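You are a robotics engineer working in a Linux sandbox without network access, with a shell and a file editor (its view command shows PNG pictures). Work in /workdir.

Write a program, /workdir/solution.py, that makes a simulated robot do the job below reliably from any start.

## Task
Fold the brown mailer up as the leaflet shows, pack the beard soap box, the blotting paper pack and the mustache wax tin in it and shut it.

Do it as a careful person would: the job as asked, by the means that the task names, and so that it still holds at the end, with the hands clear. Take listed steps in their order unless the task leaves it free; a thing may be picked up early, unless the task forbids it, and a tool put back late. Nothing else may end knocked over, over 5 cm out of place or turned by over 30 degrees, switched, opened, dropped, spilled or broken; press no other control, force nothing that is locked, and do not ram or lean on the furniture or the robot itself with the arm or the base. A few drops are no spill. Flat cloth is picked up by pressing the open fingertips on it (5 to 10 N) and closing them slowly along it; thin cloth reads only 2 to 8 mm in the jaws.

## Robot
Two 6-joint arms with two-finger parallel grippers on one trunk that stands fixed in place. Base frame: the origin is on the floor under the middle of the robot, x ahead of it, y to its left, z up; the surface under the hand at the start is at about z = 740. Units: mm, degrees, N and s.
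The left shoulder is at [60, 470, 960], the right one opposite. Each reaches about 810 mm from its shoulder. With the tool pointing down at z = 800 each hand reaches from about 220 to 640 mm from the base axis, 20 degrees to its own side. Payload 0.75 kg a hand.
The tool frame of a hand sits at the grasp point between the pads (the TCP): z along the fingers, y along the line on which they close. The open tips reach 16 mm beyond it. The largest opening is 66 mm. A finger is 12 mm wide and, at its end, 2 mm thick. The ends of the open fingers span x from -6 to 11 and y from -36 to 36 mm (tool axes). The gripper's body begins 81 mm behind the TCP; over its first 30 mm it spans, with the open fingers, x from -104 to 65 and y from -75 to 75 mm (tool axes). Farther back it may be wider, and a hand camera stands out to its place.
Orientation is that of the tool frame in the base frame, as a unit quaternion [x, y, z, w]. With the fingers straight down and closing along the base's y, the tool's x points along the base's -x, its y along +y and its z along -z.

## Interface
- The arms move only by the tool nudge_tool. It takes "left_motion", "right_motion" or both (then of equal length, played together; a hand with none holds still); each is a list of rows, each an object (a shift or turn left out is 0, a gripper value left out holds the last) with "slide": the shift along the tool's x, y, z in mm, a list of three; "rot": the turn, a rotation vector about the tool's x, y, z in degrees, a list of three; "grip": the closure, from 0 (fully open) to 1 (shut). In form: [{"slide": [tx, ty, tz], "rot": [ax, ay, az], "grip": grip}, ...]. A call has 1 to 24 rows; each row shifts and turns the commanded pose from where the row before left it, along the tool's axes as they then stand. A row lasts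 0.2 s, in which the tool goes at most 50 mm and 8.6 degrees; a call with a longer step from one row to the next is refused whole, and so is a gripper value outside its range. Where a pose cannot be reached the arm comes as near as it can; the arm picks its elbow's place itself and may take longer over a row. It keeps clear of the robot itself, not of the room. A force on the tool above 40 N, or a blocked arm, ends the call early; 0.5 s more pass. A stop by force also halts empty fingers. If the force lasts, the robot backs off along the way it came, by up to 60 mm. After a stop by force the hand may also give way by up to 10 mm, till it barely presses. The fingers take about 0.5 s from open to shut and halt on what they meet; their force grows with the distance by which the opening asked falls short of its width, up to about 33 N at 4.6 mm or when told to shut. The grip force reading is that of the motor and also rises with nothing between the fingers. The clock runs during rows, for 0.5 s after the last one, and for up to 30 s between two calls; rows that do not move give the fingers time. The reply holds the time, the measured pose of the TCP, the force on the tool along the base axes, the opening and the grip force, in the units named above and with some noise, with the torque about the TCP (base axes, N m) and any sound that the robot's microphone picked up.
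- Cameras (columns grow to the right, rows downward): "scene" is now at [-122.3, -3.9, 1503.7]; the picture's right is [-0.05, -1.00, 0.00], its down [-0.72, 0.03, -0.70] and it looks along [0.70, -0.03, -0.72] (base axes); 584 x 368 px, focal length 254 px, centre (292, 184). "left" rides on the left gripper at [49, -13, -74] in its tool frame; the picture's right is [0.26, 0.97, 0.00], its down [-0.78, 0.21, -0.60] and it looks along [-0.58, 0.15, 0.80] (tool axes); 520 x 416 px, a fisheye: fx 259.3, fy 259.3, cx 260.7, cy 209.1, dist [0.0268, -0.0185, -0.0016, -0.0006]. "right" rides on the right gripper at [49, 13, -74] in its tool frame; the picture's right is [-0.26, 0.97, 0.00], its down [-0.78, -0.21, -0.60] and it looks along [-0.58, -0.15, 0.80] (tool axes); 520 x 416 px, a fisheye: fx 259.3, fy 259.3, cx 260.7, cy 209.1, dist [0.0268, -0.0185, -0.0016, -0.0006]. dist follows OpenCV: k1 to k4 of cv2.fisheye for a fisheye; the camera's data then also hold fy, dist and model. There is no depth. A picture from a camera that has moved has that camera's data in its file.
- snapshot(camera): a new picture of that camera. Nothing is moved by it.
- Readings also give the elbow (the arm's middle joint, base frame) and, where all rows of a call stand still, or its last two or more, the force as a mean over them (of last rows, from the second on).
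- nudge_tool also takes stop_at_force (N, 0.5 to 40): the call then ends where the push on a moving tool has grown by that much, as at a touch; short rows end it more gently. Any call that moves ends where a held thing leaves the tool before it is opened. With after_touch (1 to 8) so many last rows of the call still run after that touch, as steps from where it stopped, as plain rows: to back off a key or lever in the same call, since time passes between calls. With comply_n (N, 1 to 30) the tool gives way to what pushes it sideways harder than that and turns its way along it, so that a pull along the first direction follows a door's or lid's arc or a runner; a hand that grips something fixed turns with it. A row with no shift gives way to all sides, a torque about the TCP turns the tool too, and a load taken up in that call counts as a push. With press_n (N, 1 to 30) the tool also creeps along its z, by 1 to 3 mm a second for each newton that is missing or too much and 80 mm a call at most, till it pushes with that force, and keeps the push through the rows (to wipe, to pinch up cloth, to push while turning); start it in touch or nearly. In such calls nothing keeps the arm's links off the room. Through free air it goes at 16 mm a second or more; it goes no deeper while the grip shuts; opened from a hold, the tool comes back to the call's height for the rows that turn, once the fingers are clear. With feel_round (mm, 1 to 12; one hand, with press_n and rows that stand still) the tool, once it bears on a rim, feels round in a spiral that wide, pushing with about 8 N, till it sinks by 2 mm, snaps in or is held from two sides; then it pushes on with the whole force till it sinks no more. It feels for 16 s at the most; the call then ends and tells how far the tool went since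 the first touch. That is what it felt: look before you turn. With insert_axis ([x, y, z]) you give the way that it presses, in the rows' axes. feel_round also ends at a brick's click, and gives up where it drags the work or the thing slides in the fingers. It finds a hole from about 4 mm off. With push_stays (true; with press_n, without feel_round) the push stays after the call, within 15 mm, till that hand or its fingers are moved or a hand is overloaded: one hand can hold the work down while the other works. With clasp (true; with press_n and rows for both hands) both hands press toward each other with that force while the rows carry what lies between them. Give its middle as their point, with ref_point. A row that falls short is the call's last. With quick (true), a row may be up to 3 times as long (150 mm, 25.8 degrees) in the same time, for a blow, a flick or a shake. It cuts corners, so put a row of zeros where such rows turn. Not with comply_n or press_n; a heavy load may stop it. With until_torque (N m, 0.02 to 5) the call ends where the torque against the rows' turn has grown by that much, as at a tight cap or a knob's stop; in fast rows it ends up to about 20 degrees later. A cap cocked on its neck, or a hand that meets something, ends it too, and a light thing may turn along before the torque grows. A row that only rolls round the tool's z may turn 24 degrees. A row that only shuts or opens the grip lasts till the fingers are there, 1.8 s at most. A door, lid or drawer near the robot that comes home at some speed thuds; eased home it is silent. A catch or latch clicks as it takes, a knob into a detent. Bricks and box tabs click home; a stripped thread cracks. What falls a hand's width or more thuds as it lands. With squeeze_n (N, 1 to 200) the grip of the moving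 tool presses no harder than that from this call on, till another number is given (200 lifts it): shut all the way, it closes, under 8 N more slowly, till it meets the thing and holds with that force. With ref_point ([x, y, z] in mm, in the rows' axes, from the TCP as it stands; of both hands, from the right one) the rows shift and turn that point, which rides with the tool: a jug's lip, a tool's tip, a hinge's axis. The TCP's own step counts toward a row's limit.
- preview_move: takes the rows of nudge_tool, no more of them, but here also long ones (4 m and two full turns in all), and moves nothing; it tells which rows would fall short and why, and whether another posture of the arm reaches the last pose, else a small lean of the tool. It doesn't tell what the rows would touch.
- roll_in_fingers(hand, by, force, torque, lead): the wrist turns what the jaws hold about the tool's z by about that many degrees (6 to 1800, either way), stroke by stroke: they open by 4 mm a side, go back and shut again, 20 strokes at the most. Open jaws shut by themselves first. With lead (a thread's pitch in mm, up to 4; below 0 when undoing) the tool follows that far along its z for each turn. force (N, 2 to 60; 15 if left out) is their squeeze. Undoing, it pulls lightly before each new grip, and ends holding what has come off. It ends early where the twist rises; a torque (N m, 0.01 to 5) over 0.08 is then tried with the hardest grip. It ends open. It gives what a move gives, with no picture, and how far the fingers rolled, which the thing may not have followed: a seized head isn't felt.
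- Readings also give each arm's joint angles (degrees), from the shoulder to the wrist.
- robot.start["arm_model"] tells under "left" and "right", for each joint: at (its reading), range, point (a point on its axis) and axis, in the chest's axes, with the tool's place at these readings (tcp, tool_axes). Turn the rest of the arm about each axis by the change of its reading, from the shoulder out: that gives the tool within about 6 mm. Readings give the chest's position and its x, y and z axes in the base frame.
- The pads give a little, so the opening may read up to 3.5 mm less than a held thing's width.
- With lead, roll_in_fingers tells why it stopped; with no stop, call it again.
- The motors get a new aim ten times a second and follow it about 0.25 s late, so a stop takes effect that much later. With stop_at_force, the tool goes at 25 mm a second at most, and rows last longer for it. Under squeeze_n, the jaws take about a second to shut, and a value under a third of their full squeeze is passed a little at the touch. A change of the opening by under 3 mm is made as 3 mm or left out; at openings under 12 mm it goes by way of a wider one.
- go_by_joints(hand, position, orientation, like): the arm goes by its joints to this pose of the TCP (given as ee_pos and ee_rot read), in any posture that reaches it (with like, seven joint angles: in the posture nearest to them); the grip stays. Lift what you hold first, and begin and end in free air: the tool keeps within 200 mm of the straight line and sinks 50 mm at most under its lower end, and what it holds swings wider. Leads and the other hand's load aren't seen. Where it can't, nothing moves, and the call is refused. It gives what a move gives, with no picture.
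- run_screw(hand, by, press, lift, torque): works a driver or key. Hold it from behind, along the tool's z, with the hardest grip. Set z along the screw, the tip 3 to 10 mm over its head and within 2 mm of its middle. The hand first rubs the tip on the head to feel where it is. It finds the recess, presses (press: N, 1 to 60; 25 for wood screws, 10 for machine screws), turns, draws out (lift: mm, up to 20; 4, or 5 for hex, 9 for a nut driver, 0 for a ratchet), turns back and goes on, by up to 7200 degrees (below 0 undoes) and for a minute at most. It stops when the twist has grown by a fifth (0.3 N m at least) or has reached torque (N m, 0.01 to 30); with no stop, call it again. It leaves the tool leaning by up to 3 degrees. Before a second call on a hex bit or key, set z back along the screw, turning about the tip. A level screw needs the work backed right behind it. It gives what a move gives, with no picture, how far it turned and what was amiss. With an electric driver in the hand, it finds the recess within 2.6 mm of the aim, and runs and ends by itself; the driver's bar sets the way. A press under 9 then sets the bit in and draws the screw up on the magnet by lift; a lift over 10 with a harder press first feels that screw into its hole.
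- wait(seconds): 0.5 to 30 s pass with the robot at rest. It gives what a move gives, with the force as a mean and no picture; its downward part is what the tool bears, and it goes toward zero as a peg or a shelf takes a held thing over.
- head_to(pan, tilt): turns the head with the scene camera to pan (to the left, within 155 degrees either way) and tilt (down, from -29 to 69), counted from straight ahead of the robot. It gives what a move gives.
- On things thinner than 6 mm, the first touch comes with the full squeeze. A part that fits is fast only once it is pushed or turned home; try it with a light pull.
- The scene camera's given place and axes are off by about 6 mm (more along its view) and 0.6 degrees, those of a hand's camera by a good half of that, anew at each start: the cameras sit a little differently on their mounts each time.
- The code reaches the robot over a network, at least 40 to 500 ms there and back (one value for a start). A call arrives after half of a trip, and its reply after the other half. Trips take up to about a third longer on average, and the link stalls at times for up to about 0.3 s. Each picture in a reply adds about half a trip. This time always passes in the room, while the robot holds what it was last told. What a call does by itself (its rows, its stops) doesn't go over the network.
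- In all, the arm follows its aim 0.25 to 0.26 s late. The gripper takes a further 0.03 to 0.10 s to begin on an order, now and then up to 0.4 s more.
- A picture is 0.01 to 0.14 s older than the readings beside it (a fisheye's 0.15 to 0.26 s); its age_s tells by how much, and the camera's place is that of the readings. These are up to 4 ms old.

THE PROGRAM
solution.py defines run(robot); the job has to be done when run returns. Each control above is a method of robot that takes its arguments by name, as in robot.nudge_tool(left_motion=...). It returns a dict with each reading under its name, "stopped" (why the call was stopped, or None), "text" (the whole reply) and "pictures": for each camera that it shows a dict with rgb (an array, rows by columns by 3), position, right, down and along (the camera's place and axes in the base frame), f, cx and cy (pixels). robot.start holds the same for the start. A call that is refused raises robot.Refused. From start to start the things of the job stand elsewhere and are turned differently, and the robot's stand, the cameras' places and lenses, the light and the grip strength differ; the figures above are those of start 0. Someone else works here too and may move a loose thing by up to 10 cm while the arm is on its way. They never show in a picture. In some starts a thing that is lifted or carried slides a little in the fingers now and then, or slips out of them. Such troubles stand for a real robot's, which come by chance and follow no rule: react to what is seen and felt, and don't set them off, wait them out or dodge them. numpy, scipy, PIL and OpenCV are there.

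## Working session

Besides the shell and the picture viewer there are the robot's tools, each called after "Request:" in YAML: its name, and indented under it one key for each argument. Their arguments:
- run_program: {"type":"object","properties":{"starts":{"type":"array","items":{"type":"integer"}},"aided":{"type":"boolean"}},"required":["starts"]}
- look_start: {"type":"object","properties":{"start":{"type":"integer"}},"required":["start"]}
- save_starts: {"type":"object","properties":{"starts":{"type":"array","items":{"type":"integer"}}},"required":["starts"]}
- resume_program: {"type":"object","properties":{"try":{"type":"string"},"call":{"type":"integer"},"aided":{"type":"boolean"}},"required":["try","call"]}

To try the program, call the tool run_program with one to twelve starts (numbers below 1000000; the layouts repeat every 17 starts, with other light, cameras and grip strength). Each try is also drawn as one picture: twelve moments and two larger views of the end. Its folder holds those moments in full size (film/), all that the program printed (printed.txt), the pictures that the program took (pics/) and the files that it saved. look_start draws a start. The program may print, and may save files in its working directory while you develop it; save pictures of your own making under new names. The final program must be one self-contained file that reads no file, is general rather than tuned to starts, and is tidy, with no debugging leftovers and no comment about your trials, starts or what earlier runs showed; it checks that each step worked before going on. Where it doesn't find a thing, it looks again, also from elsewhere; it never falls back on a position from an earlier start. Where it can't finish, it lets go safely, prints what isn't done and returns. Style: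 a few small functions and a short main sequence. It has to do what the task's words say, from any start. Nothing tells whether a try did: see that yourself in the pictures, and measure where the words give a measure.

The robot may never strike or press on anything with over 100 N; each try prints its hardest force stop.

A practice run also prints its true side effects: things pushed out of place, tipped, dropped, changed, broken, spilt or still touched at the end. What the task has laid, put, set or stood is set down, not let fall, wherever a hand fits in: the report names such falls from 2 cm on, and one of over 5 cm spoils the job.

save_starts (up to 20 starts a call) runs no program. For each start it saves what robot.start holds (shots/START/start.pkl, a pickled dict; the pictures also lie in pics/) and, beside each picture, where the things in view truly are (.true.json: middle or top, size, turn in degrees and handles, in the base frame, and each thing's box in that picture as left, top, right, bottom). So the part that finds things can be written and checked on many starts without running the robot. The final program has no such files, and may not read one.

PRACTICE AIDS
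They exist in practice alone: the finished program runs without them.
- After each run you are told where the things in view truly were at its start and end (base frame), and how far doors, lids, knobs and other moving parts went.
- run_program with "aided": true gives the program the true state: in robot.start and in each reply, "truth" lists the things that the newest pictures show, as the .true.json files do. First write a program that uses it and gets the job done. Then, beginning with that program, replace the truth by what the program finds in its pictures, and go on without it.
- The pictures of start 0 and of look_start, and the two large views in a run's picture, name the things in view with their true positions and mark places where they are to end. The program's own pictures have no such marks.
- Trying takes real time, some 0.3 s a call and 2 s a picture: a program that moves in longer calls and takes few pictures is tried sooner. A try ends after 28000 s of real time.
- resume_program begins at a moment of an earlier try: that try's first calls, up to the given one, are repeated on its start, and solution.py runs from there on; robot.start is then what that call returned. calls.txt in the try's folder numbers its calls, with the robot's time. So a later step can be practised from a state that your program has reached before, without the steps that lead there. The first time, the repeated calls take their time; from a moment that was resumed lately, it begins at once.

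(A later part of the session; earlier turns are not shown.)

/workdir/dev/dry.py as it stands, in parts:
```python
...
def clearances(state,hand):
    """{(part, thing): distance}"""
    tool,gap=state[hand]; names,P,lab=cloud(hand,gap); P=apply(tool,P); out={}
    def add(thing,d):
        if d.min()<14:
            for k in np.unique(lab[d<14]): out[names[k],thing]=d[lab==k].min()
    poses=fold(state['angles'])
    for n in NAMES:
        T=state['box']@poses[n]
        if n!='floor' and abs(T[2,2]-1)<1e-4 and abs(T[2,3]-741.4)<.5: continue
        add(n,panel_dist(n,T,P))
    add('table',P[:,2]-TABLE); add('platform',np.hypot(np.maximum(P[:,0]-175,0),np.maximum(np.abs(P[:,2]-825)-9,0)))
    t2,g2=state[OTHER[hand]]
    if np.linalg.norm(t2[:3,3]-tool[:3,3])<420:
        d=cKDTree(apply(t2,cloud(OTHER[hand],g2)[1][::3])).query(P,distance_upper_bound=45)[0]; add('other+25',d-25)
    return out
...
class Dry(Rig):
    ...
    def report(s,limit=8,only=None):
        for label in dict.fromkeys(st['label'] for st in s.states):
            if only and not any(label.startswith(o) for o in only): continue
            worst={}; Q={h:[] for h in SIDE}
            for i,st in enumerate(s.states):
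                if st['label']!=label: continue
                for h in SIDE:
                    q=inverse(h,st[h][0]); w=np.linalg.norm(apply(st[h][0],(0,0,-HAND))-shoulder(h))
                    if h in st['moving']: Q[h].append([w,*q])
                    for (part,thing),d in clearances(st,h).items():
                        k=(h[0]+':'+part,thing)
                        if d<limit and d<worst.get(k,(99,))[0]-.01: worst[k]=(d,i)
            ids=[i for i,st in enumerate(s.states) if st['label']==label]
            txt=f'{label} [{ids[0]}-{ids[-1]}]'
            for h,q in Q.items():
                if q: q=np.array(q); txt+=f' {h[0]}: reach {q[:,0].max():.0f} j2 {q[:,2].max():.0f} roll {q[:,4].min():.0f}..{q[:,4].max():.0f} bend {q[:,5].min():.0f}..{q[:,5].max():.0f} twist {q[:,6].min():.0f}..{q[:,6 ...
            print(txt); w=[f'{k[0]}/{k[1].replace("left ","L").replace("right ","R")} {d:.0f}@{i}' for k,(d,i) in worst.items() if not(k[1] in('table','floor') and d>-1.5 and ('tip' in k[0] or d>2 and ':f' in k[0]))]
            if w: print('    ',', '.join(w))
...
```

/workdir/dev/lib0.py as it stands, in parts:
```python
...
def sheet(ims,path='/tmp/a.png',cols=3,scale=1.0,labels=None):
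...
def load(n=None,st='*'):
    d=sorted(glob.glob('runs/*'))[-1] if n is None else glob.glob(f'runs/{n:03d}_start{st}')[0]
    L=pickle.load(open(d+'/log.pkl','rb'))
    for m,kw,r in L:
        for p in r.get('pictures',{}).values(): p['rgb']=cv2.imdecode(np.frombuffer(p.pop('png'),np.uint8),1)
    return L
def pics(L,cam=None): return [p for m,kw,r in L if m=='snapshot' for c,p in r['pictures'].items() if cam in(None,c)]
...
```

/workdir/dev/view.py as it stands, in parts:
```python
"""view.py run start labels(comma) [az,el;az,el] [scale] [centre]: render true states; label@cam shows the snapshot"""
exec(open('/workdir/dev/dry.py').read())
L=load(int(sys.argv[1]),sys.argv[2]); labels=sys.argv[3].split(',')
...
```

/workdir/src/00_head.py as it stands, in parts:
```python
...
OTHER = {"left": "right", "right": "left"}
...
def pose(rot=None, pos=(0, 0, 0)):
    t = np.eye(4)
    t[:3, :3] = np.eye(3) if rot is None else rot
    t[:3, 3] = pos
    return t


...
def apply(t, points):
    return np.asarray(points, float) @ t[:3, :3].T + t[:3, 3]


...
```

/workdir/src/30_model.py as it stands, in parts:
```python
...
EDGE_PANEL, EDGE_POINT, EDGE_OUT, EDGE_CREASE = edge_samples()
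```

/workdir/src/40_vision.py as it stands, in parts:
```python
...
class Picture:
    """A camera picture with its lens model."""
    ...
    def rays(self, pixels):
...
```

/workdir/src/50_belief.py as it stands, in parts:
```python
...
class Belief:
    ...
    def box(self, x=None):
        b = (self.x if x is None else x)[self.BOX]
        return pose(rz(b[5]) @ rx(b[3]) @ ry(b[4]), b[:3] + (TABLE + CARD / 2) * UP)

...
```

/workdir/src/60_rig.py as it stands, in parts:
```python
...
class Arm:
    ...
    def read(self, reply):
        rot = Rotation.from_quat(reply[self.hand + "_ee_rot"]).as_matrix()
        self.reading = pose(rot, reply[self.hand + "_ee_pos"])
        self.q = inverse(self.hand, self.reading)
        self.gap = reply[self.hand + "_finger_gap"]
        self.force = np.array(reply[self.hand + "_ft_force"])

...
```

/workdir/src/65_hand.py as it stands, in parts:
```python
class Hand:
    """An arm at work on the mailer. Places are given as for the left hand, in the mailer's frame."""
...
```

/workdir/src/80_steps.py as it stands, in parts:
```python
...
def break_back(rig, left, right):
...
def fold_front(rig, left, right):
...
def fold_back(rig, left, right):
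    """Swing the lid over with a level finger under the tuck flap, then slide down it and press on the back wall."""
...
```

Request:
run_program:
  starts: [20,23,29]
  aided: true

```text
start 20: the program ran to its end; ended at 192 s after 133 calls; force stops 0; side effects: none; picture: runs/043_start20/film.png
truly, at the start (base frame, mm): brown mailer middle [262.0, 170.0, 741.0], turned -58.0 degrees; beard soap box middle [298.0, 400.0, 750.0], turned 59.0 degrees; brown mailer inside top [265.0, 172.0, 743.0], turned -58.0 degrees; blotting paper pack middle [432.0, 460.0, 749.0], turned 112.0 degrees; mustache wax tin middle [362.0, -213.0, 749.0], turned -57.0 degrees; brown mailer right front ear middle [249.0, 26.0, 741.0], turned to -0.0 degrees (shut 90.0, open 0.0); brown mailer right wall top middle [346.0, 34.0, 741.0], turned to 0.0 degrees (shut 90.0, open 0.0); brown mailer right outer wall middle [328.0, 63.0, 741.0], turned to -0.0 degrees (shut 90.0, open 0.0); brown mailer right inner wall middle [364.0, 5.0, 741.0], turned to 0.0 degrees (shut 90.0, open 0.0); brown mailer right back ear middle [396.0, 118.0, 741.0], turned to 0.0 degrees (shut 90.0, open 0.0); brown mailer front wall middle [187.0, 123.0, 741.0], turned to 0.0 degrees (shut 90.0, open 0.0); brown mailer back wall middle [337.0, 216.0, 741.0], turned to -0.0 degrees (shut 90.0, open 0.0); brown mailer right lid wing middle [466.0, 173.0, 741.0], turned to 0.0 degrees (shut 90.0, open 0.0); brown mailer left lid wing middle [354.0, 351.0, 741.0], turned to 0.0 degrees (shut 90.0, open 0.0); brown mailer lid middle [410.0, 262.0, 741.0], turned to -0.0 degrees (shut 90.0, open 0.0); brown mailer tuck flap middle [480.0, 306.0, 741.0], turned to -0.0 degrees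 (shut 90.0, open 0.0)
truly, at the end (base frame, mm): brown mailer middle [307.0, 14.0, 742.0], turned -62.0 degrees; beard soap box middle [303.0, 424.0, 750.0], turned 65.0 degrees; brown mailer inside top [310.0, 16.0, 743.0], turned -62.0 degrees; blotting paper pack middle [432.0, 460.0, 749.0], turned 112.0 degrees; mustache wax tin middle [363.0, -364.0, 749.0], turned -78.0 degrees; brown mailer left lid wing middle [413.0, 188.0, 742.0], turned to 0.1 degrees (shut 90.0, open 0.0); brown mailer left back ear middle [330.0, 156.0, 742.0], turned to 0.0 degrees (shut 90.0, open 0.0); brown mailer right inner wall middle [397.0, -158.0, 742.0], turned to 0.0 degrees (shut 90.0, open 0.0); brown mailer left inner wall middle [217.0, 186.0, 742.0], turned to 0.0 degrees (shut 90.0, open 0.0); brown mailer right wall top middle [381.0, -128.0, 742.0], turned to 0.3 degrees (shut 90.0, open 0.0); brown mailer left wall top middle [232.0, 156.0, 742.0], turned to 0.0 degrees (shut 90.0, open 0.0); brown mailer right front ear middle [283.0, -128.0, 742.0], turned to 0.0 degrees (shut 90.0, open 0.0); brown mailer left outer wall middle [249.0, 125.0, 742.0], turned to 0.0 degrees (shut 90.0, open 0.0); brown mailer right outer wall middle [365.0, -97.0, 742.0], turned to 0.0 degrees (shut 90.0, open 0.0); brown mailer lid middle [461.0, 95.0, 742.0], turned to -0.0 degrees (shut 90.0, open 0.0); brown mailer tuck flap middle [534.0, 133.0, 741.0], turned to 0.0 degrees (shut 90.0, open 0.0)
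truly, parts that move: brown mailer right front ear turns from 90 (shut) to 0 (open) degrees: -0 at the start, -0 to -0 on the way, 0 at the end; brown mailer right wall top turns from 90 (shut) to 0 (open) degrees: 0 at the start, 0 to 0.3 on the way, 0.3 at the end; brown mailer right outer wall turns from 90 (shut) to 0 (open) degrees: -0 at the start, -0 to -0 on the way, 0 at the end; brown mailer right inner wall turns from 90 (shut) to 0 (open) degrees: 0 at the start, 0 to 0 on the way, 0 at the end; brown mailer right back ear turns from 90 (shut) to 0 (open) degrees: 0 at the start, 0 to 0 on the way, 0 at the end; brown mailer front wall turns from 90 (shut) to 0 (open) degrees: 0 at the start, 0 to 0.1 on the way, 0.1 at the end; brown mailer back wall turns from 90 (shut) to 0 (open) degrees: -0 at the start, -0 to -0 on the way, -0 at the end; brown mailer right lid wing turns from 90 (shut) to 0 (open) degrees: 0 at the start, 0 to 0.1 on the way, 0.1 at the end
0.8973384030418251
left 0.8588235294117647
left 0.8169291338582677
left 0.8747474747474747
right 0.8350100603621731
right 0.8049792531120332
right 0.8772321428571429

start 23: the program ran to its end; ended at 180 s after 128 calls; force stops 0; side effects: none; picture: runs/043_start23/film.png
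truly, at the start (base frame, mm): brown mailer middle [310.0, 95.0, 741.0], turned -105.0 degrees; beard soap box middle [475.0, 303.0, 750.0], turned 72.0 degrees; brown mailer inside top [314.0, 94.0, 743.0], turned -105.0 degrees; blotting paper pack middle [359.0, 413.0, 749.0], turned 150.0 degrees; mustache wax tin middle [437.0, -261.0, 749.0], turned -22.0 degrees; brown mailer right back ear middle [363.0, -39.0, 741.0], turned to 0.0 degrees (shut 90.0, open 0.0); brown mailer right outer wall middle [277.0, -26.0, 741.0], turned to -0.0 degrees (shut 90.0, open 0.0); brown mailer right wall top middle [268.0, -59.0, 741.0], turned to 0.0 degrees (shut 90.0, open 0.0); brown mailer right lid wing middle [451.0, -53.0, 741.0], turned to 0.0 degrees (shut 90.0, open 0.0); brown mailer right inner wall middle [259.0, -92.0, 741.0], turned to 0.0 degrees (shut 90.0, open 0.0); brown mailer left inner wall middle [362.0, 282.0, 741.0], turned to 0.0 degrees (shut 90.0, open 0.0); brown mailer back wall middle [395.0, 71.0, 741.0], turned to -0.0 degrees (shut 90.0, open 0.0); brown mailer left wall top middle [353.0, 249.0, 741.0], turned to 0.0 degrees (shut 90.0, open 0.0); brown mailer lid middle [478.0, 48.0, 741.0], turned to -0.0 degrees (shut 90.0, open 0.0); brown mailer right front ear middle [196.0, 7.0, 741.0], turned to -0.0 degrees (shut 90.0, open 0.0); brown mailer left outer wall middle [343.0, 215.0, 741.0], turned to -0.0 degrees (shut 90.0, open 0.0)
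truly, at the end (base frame, mm): brown mailer middle [352.0, 25.0, 742.0], turned -92.0 degrees; beard soap box middle [481.0, 367.0, 750.0], turned 80.0 degrees; brown mailer inside top [356.0, 25.0, 743.0], turned -92.0 degrees; blotting paper pack middle [359.0, 413.0, 749.0], turned 150.0 degrees; mustache wax tin middle [442.0, -359.0, 749.0], turned -35.0 degrees; brown mailer left inner wall middle [360.0, 219.0, 742.0], turned to -0.0 degrees (shut 90.0, open 0.0); brown mailer left wall top middle [358.0, 185.0, 742.0], turned to 0.3 degrees (shut 90.0, open 0.0); brown mailer right inner wall middle [343.0, -169.0, 742.0], turned to 0.0 degrees (shut 90.0, open 0.0); brown mailer left outer wall middle [357.0, 150.0, 742.0], turned to 0.0 degrees (shut 90.0, open 0.0); brown mailer right wall top middle [345.0, -134.0, 742.0], turned to 0.5 degrees (shut 90.0, open 0.0); brown mailer left front ear middle [270.0, 144.0, 742.0], turned to 0.0 degrees (shut 90.0, open 0.0); brown mailer left back ear middle [443.0, 137.0, 742.0], turned to 0.0 degrees (shut 90.0, open 0.0); brown mailer right outer wall middle [346.0, -99.0, 742.0], turned to -0.0 degrees (shut 90.0, open 0.0); brown mailer right back ear middle [433.0, -93.0, 742.0], turned to 0.0 degrees (shut 90.0, open 0.0); brown mailer right front ear middle [260.0, -86.0, 742.0], turned to 0.0 degrees (shut 90.0, open 0.0); brown mailer left lid wing middle [531.0, 123.0, 742.0], turned to 0.0 degrees (shut 90.0, open 0.0)
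truly, parts that move: brown mailer right back ear turns from 90 (shut) to 0 (open) degrees: 0 at the start, 0 to 0 on the way, 0 at the end; brown mailer right outer wall turns from 90 (shut) to 0 (open) degrees: -0 at the start, -0.1 to -0 on the way, -0 at the end; brown mailer right wall top turns from 90 (shut) to 0 (open) degrees: 0 at the start, 0 to 0.5 on the way, 0.5 at the end; brown mailer right lid wing turns from 90 (shut) to 0 (open) degrees: 0 at the start, 0 to 0 on the way, 0 at the end; brown mailer right inner wall turns from 90 (shut) to 0 (open) degrees: 0 at the start, 0 to 0 on the way, 0 at the end; brown mailer left inner wall turns from 90 (shut) to 0 (open) degrees: 0 at the start, 0 to 0 on the way, -0 at the end; brown mailer back wall turns from 90 (shut) to 0 (open) degrees: -0 at the start, -0 to -0 on the way, 0 at the end; brown mailer left wall top turns from 90 (shut) to 0 (open) degrees: 0 at the start, 0 to 0.3 on the way, 0.3 at the end
0.965964343598055
left 0.8798521256931608
left 0.8724584103512015
left 0.8745173745173745
right 0.8659966499162479
right 0.8707037643207856
right 0.8629629629629629

start 29: the program ran to its end; ended at 125 s after 89 calls; force stops 0; side effects: none; picture: runs/043_start29/film.png
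truly, at the start (base frame, mm): brown mailer middle [374.0, -102.0, 741.0], turned -126.0 degrees; beard soap box middle [598.0, 322.0, 750.0], turned 32.0 degrees; brown mailer inside top [377.0, -104.0, 743.0], turned -126.0 degrees; blotting paper pack middle [647.0, 126.0, 749.0], turned -45.0 degrees; mustache wax tin middle [433.0, -463.0, 749.0], turned -66.0 degrees; brown mailer right back ear middle [376.0, -246.0, 741.0], turned to 0.0 degrees (shut 90.0, open 0.0); brown mailer right lid wing middle [453.0, -290.0, 741.0], turned to 0.0 degrees (shut 90.0, open 0.0); brown mailer left front ear middle [371.0, 42.0, 741.0], turned to -0.0 degrees (shut 90.0, open 0.0); brown mailer right outer wall middle [300.0, -203.0, 741.0], turned to -0.0 degrees (shut 90.0, open 0.0); brown mailer back wall middle [445.0, -154.0, 741.0], turned to -0.0 degrees (shut 90.0, open 0.0); brown mailer right wall top middle [280.0, -231.0, 741.0], turned to 0.0 degrees (shut 90.0, open 0.0); brown mailer lid middle [515.0, -205.0, 741.0], turned to -0.0 degrees (shut 90.0, open 0.0); brown mailer right inner wall middle [259.0, -259.0, 741.0], turned to 0.0 degrees (shut 90.0, open 0.0); brown mailer front wall middle [303.0, -50.0, 741.0], turned to 0.0 degrees (shut 90.0, open 0.0); brown mailer left outer wall middle [447.0, -1.0, 741.0], turned to -0.0 degrees (shut 90.0, open 0.0); brown mailer left wall top middle [468.0, 27.0, 741.0], turned to 0.0 degrees (shut 90.0, open 0.0)
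truly, at the end (base frame, mm): brown mailer middle [357.0, 7.0, 742.0], turned -94.0 degrees; beard soap box middle [598.0, 322.0, 750.0], turned 32.0 degrees; brown mailer inside top [361.0, 7.0, 743.0], turned -94.0 degrees; blotting paper pack middle [508.0, 370.0, 749.0], turned -62.0 degrees; mustache wax tin middle [433.0, -463.0, 749.0], turned -66.0 degrees; brown mailer left inner wall middle [369.0, 201.0, 742.0], turned to -0.0 degrees (shut 90.0, open 0.0); brown mailer right inner wall middle [344.0, -187.0, 742.0], turned to -0.0 degrees (shut 90.0, open 0.0); brown mailer left wall top middle [367.0, 167.0, 742.0], turned to 0.3 degrees (shut 90.0, open 0.0); brown mailer right wall top middle [346.0, -152.0, 742.0], turned to 0.3 degrees (shut 90.0, open 0.0); brown mailer left outer wall middle [365.0, 132.0, 741.0], turned to -0.0 degrees (shut 90.0, open 0.0); brown mailer right outer wall middle [349.0, -118.0, 741.0], turned to -0.0 degrees (shut 90.0, open 0.0); brown mailer left front ear middle [278.0, 128.0, 742.0], turned to 0.0 degrees (shut 90.0, open 0.0); brown mailer right back ear middle [436.0, -113.0, 742.0], turned to 0.0 degrees (shut 90.0, open 0.0); brown mailer right front ear middle [263.0, -102.0, 742.0], turned to 0.0 degrees (shut 90.0, open 0.0); brown mailer left back ear middle [451.0, 116.0, 742.0], turned to 0.0 degrees (shut 90.0, open 0.0); brown mailer right lid wing middle [524.0, -109.0, 742.0], turned to 0.0 degrees (shut 90.0, open 0.0)
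truly, parts that move: brown mailer right back ear turns from 90 (shut) to 0 (open) degrees: 0 at the start, 0 to 0 on the way, 0 at the end; brown mailer right lid wing turns from 90 (shut) to 0 (open) degrees: 0 at the start, 0 to 0 on the way, 0 at the end; brown mailer left front ear turns from 90 (shut) to 0 (open) degrees: -0 at the start, -0 to -0 on the way, 0 at the end; brown mailer right outer wall turns from 90 (shut) to 0 (open) degrees: -0 at the start, -0 to -0 on the way, -0 at the end; brown mailer back wall turns from 90 (shut) to 0 (open) degrees: -0 at the start, -0 to -0 on the way, -0 at the end; brown mailer right wall top turns from 90 (shut) to 0 (open) degrees: 0 at the start, 0 to 0.3 on the way, 0.3 at the end; brown mailer lid turns from 90 (shut) to 0 (open) degrees: -0 at the start, -0 to -0 on the way, 0 at the end; brown mailer right inner wall turns from 90 (shut) to 0 (open) degrees: 0 at the start, 0 to 0 on the way, -0 at the end
0.9438543247344461
left 0.871939736346516
left 0.8176895306859205
left 0.03189493433395872
right 0.8830188679245283
right 0.8146788990825689
right 0.8796680497925311
```

```bash
cd /workdir; cat dev/show.py; for s in 20 23 29; do dev/ss 43 $s; cat runs/043_start$s/printed.txt | tr '\n' ' ' | cut -c1-200; done
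```

```text
import sys,glob,pickle
d=sorted(glob.glob('/workdir/runs/*'))[-1] if len(sys.argv)<2 else glob.glob(f'/workdir/runs/{int(sys.argv[1]):03d}_start{sys.argv[2] if len(sys.argv)>2 else "*"}')[0]
print(d); n=0
for m,kw,r in pickle.load(open(d+'/log.pkl','rb')):
    if m=='snapshot': n+=1
    if m=='note' and kw['tag']=='say': print(f'[{n-1}]',kw['text'])
/workdir/runs/043_start20
[9] T cal  | box 262 170 741 32 0 bel [262.2 170.3  31.6] F [1 1 0] [2 1 0]
[10] see scene beard err [2.8 0.2] -1 miss 0.5 
[11] see scene blott err [3.1 0.7] -6 miss 0.4 
[12] see scene musta err [1.6 0.8] 0 miss 0.4 
[13] see left beard err [ 0.7 -0.1] 0 miss 0.5 
[14] see left beard err [1.  0.2] 0 miss 0.5 
[14] down beard soap box [ 2.8 -0.7 -1.8] 41.0 [-2.1  0.3  5.8]
[15] see scene beard err [3.4 1.6] 0 miss 0.6 
[16] see scene blott err [2.9 0.8] -7 miss 0.6 
[17] see scene musta err [1.5 0.8] 0 miss 0.4 
[18] see right musta err [-1.3  0.6] 0 miss 0.5 
[19] see right musta err [-1.4  0.5] 0 miss 0.4 
[19] down mustache wax tin [ 2.1  2.  -1. ] 40.3 [-3.1 -0.9  6.2]
[20] see scene beard err [3.5 1.6] -1 miss 0.6 
[21] see scene blott err [3.1 0.7] -5 miss 0.4 
[22] see scene musta err [1.  0.9] 0 miss 0.5 
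[23] T parked  | box 262 170 741 32 0 bel [262.2 170.3  31.6] F [0 0 0] [ 0  0 -2]
[23] things beard [169. 194.   9.] yaw 33 tilt 0 blott [298. 156.   8.] yaw 80 tilt 0 musta [-197. -506.    8.] yaw 70 tilt 0
[24] T drag362  | box 306 15 741 28 0 bel [362.  10.   0.] F [-3  2  1] [0 4 6]
[25] JUMPED
[25] shares 0.92
[28] T bench  | box 307 14 742 28 0 bel [306.2  14.6  27.4] F [2 0 0] [ 0  0 -2]
0.8973384030418251 left 0.8588235294117647 left 0.8169291338582677 left 0.8747474747474747 right 0.8350100603621731 right 0.8049792531120332 right 0.8772321428571429 
/workdir/runs/043_start23
[9] T cal  | box 310 95 741 -15 0 bel [312.6  92.1 -15.7] F [ 1 -1  0] [2 2 0]
[10] see scene beard err [ 5.8 -2.1] -2 miss 0.3 
[11] see scene blott err [ 5.7 -3. ] 4 miss 0.4 
[12] see scene musta err [ 4.1 -5.8] 0 miss 0.4 
[13] see left beard err [ 3.3 -2.2] 0 miss 0.4 
[14] see left beard err [ 3.6 -2.3] -1 miss 0.5 
[14] down beard soap box [ 2.8 -1.  -0.6] 41.0 [-3.1 -0.6  5.5]
[15] see scene beard err [ 5.6 -2.8] 1 miss 0.3 
[16] see scene blott err [ 5.8 -3.2] 4 miss 0.3 
[17] see scene musta err [ 4.4 -6. ] 0 miss 0.5 
[18] see right musta err [ 0.5 -4.2] 0 miss 0.5 
[19] see right musta err [ 0.4 -4.3] 0 miss 0.4 
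[19] down mustache wax tin [ 2.4  2.7 -2.7] 40.2 [-2.  -0.6  3.5]
[20] see scene beard err [ 5.3 -2.8] -1 miss 0.3 
[21] see scene blott err [ 5.8 -3. ] 4 miss 0.4 
[22] see scene musta err [ 3.5 -6.5] 0 miss 0.4 
[23] T parked  | box 310 95 741 -15 0 bel [312.6  92.1 -15.7] F [1 0 0] [ 0  0 -2]
[23] things beard [ 95. 307.   9.] yaw -85 tilt 0 blott [-35. 320.   8.] yaw -15 tilt 0 musta [ 245. -404.    8.] yaw -20 tilt 0
[24] T drag362  | box 352 25 741 -2 0 bel [362.  10.   0.] F [-3  3  5] [-7 -3 15]
[25] JUMPED
[25] shares 0.96
[28] T bench  | box 352 25 742 -2 0 bel [353.7  22.6  -2.8] F [ 1  0 -1] [ 0 -1 -1]
0.965964343598055 left 0.8798521256931608 left 0.8724584103512015 left 0.8745173745173745 right 0.8659966499162479 right 0.8707037643207856 right 0.8629629629629629 
/workdir/runs/043_start29
[9] T cal  | box 374 -102 741 -36 0 bel [ 381.2 -106.4  -36.7] F [ 0  0 -1] [2 1 0]
[10] see scene beard err [14.7 -5.5] -4 miss 0.5 
[11] see scene blott err [12.7 -7.6] 2 miss 0.4 
[12] see scene musta err [ 8.4 -9.5] 0 miss 0.5 
[13] see left blott err [10.5 -6.5] 1 miss 0.3 
[14] see left blott err [10.8 -6.6] 0 miss 0.4 
[14] down blotting paper pack [1.5 0.3 0.4] 36.5 [-2.2  0.5  3.1]
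[15] see scene beard err [14.6 -5.5] -4 miss 0.5 
[16] see scene blott err [12.6 -5.5] -11 miss 0.5 
[17] see scene musta err [ 8.1 -9.3] 0 miss 0.5 
[18] T parked  | box 374 -102 741 -36 0 bel [ 381.2 -106.4  -36.7] F [ 1  0 -1] [ 1  0 -1]
[18] things beard [-68. 475.   9.] yaw 68 tilt 0 blott [-169.  461.    8.] yaw -26 tilt 0 musta [ 260. -257.    8.] yaw -30 tilt 0
[19] T drag362  | box 357 7 741 -4 0 bel [362.  10.   0.] F [ 4 -3  6] [-3 -2  3]
[20] shares 0.95
[23] T bench  | box 357 7 742 -4 0 bel [365.1   2.9  -4.2] F [ 2 -1 -1] [ 1  0 -2]
0.9438543247344461 left 0.871939736346516 left 0.8176895306859205 left 0.03189493433395872 right 0.8830188679245283 right 0.8146788990825689 right 0.8796680497925311 
```

```bash
cd /workdir; cat > /tmp/c3.py <<'E'
exec(open('/workdir/dev/lib.py').read())
ims=[]
for s in (20,23):
    L=load(43,s); ims.append(cv2.resize(pics(L,'scene')[-1]['rgb'][60:220,170:370],(520,416),interpolation=cv2.INTER_CUBIC)); ims.append(pics(L,'left')[-1]['rgb'])
L=load(43,29); ims.append(pics(L,'left')[3]['rgb']); ims.append(pics(L,'left')[4]['rgb'])
sheet([ims[i] for i in (0,2,4,1,3,5)],cols=3,scale=.8)
E
python3 /tmp/c3.py
```

```text
(no output)
```

View /tmp/a.png

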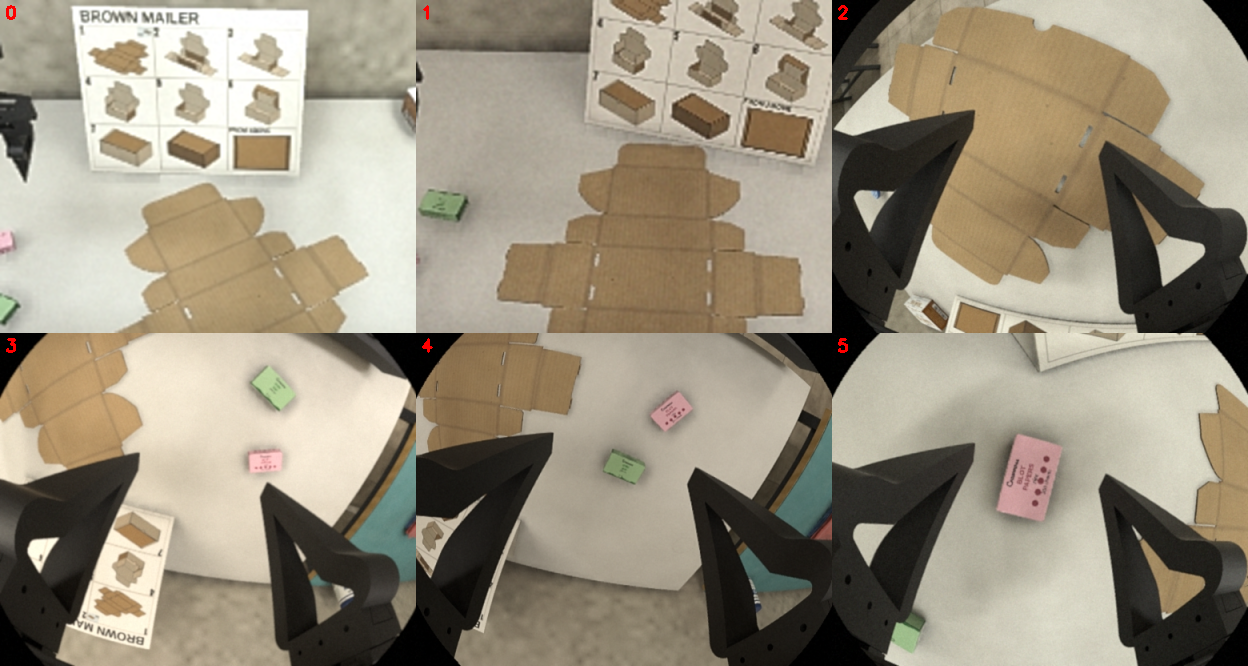

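```bash
cd /workdir; cat > /tmp/c3.py <<'E'
exec(open('/workdir/dev/lib.py').read())
L=load(43,20); p=pics(L,'scene')[-1]; P=Picture(p)
px=np.array([(87,172),(299,176),(72,5),(308,13)])*1.25/2.6+(170,60)
r=P.rays(px)@P.pose[:3,:3].T; o=P.pose[:3,3]; print(o)
b=[o+r[k]*(745-o[2])/r[k][2] for k in (0,1)]; w=np.linalg.norm(b[0]-b[1]); print(b,w)
for z in range(950,1100,25):
    t=[o+r[k]*(z-o[2])/r[k][2] for k in (2,3)]; print(t,np.linalg.norm(t[0]-t[1]))
E
python3 /tmp/c3.py
```

```text
[-131.5    0.1 1490.7]
[array([596.89, 329.98, 745.  ]), array([586.24, -88.5 , 745.  ])] 418.60935160754855
[array([838.89, 349.48, 950.  ]), array([ 811.18, -102.  ,  950.  ])] 452.3311194760589
[array([794.03, 333.33, 975.  ]), array([767.59, -97.28, 975.  ])] 431.4169748729491
[array([ 749.16,  317.17, 1000.  ]), array([ 724.  ,  -92.56, 1000.  ])] 410.5028302698393
[array([ 704.29,  301.02, 1025.  ]), array([ 680.42,  -87.84, 1025.  ])] 389.58868566672953
[array([ 659.42,  284.87, 1050.  ]), array([ 636.83,  -83.12, 1050.  ])] 368.67454106361964
[array([ 614.56,  268.71, 1075.  ]), array([ 593.25,  -78.4 , 1075.  ])] 347.76039646050987
```

```bash
cd /workdir; python3 - <<'E'
s=open('dev/dry.py').read()
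s=s.replace("    t2,g2=state[OTHER[hand]]\n","    add('leaflet',(590+.68*(P[:,2]-740)-P[:,0])*.83)\n    t2,g2=state[OTHER[hand]]\n")
s=s.replace("if d.min()<14:\n            for k in np.unique(lab[d<14])","if d.min()<30:\n            for k in np.unique(lab[d<30])")
s=s.replace("if d<limit and d<worst","if d<(22 if thing in('platform','leaflet') else limit) and d<worst")
open('dev/dry.py','w').write(s)
E
cat > /tmp/d.py <<'E'
exec(open('/workdir/dev/dry.py').read())
for X,Y,h in eval(sys.argv[1]):
    rig=Dry((X,Y,h)); left,right=Hand(rig,'left'),Hand(rig,'right'); print('==',X,Y,h,'far',apply(rig.belief.box(),EDGE_POINT)[:,0].max().round())
    break_back(rig,left,right); fold_front(rig,left,right); fold_back(rig,right,left); rig.report(3)
E
python3 /tmp/d.py "[(305,0,-35),(315,-30,-42)]" | sed 's/[lr]:\(tip\|f\)[+-]\/\(front\|back\|lid\|tuck\) [0-9]*@[0-9]*,\? \?//g' | grep -v '^ *$'
```

```text
== 305 0 -35 far 576.0
 [0-179] l: reach 505 j2 33 roll -5..-0 bend 38..80 twist 28..125 r: reach 413 j2 36 roll 0..55 bend 2..79 twist 26..77
     l:f+/platform 3@113, l:rail/platform 0@116, 
pry front#180 [180-298] l: reach 498 j2 29 roll -4..0 bend 52..81 twist 26..123 r: reach 414 j2 36 roll 0..55 bend 2..81 twist 26..79
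broken#299 [299-471] l: reach 430 j2 32 roll -5..-0 bend 37..80 twist 28..123 r: reach 435 j2 38 roll 0..46 bend 20..80 twist 28..160
     r:f+/floor 0@371, r:f-/floor 0@371, l:f+/platform 12@454, l:rail/platform 3@431, l:eye/other+25 3@471, r:rail/other+25 3@471
pry front#472 [472-622] l: reach 497 j2 43 roll 0..24 bend 41..81 twist 26..116 r: reach 427 j2 38 roll 0..46 bend 20..81 twist 26..159
     l:f-/other+25 -1@498, r:eye/other+25 -20@491, l:eye/other+25 -16@491, r:stalk/other+25 3@491
front#623 [623-1013] l: reach 468 j2 45 roll 0..46 bend 58..81 twist -34..26 r: reach 414 j2 40 roll -179..180 bend 1..81 twist -180..178
     r:f+/Rwing 0@760, r:rail/platform 0@814, r:f-/Rwing 0@819, 
== 315 -30 -42 far 572.0
 [0-174] l: reach 536 j2 37 roll -3..-0 bend 42..80 twist 27..115 r: reach 413 j2 33 roll -155..-0 bend 1..79 twist -140..172
     l:rail/platform 17@112, 
pry front#175 [175-297] l: reach 529 j2 35 roll -3..0 bend 55..81 twist 26..114 r: reach 414 j2 33 roll -155..0 bend 1..81 twist -176..146
broken#298 [298-465] l: reach 462 j2 36 roll -3..-0 bend 41..80 twist 27..113 r: reach 413 j2 35 roll 0..52 bend 15..80 twist 28..166
     r:f+/floor 0@363, r:f-/floor 0@363, l:eye/other+25 3@465, r:rail/other+25 3@465
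pry front#466 [466-611] l: reach 541 j2 51 roll 0..23 bend 45..81 twist 26..107 r: reach 414 j2 35 roll 0..52 bend 15..81 twist 26..164
     l:f-/other+25 -1@492, r:eye/other+25 -20@485, l:eye/other+25 -16@485, r:stalk/other+25 3@485
front#612 [612-1029] l: reach 528 j2 54 roll 0..41 bend 68..81 twist -29..26 r: reach 414 j2 39 roll -179..180 bend 3..88 twist -178..180
     r:wrist/platform 0@747, r:f+/Rwing 0@763, r:rail/platform 0@817, r:f-/Rwing 0@822, 
```

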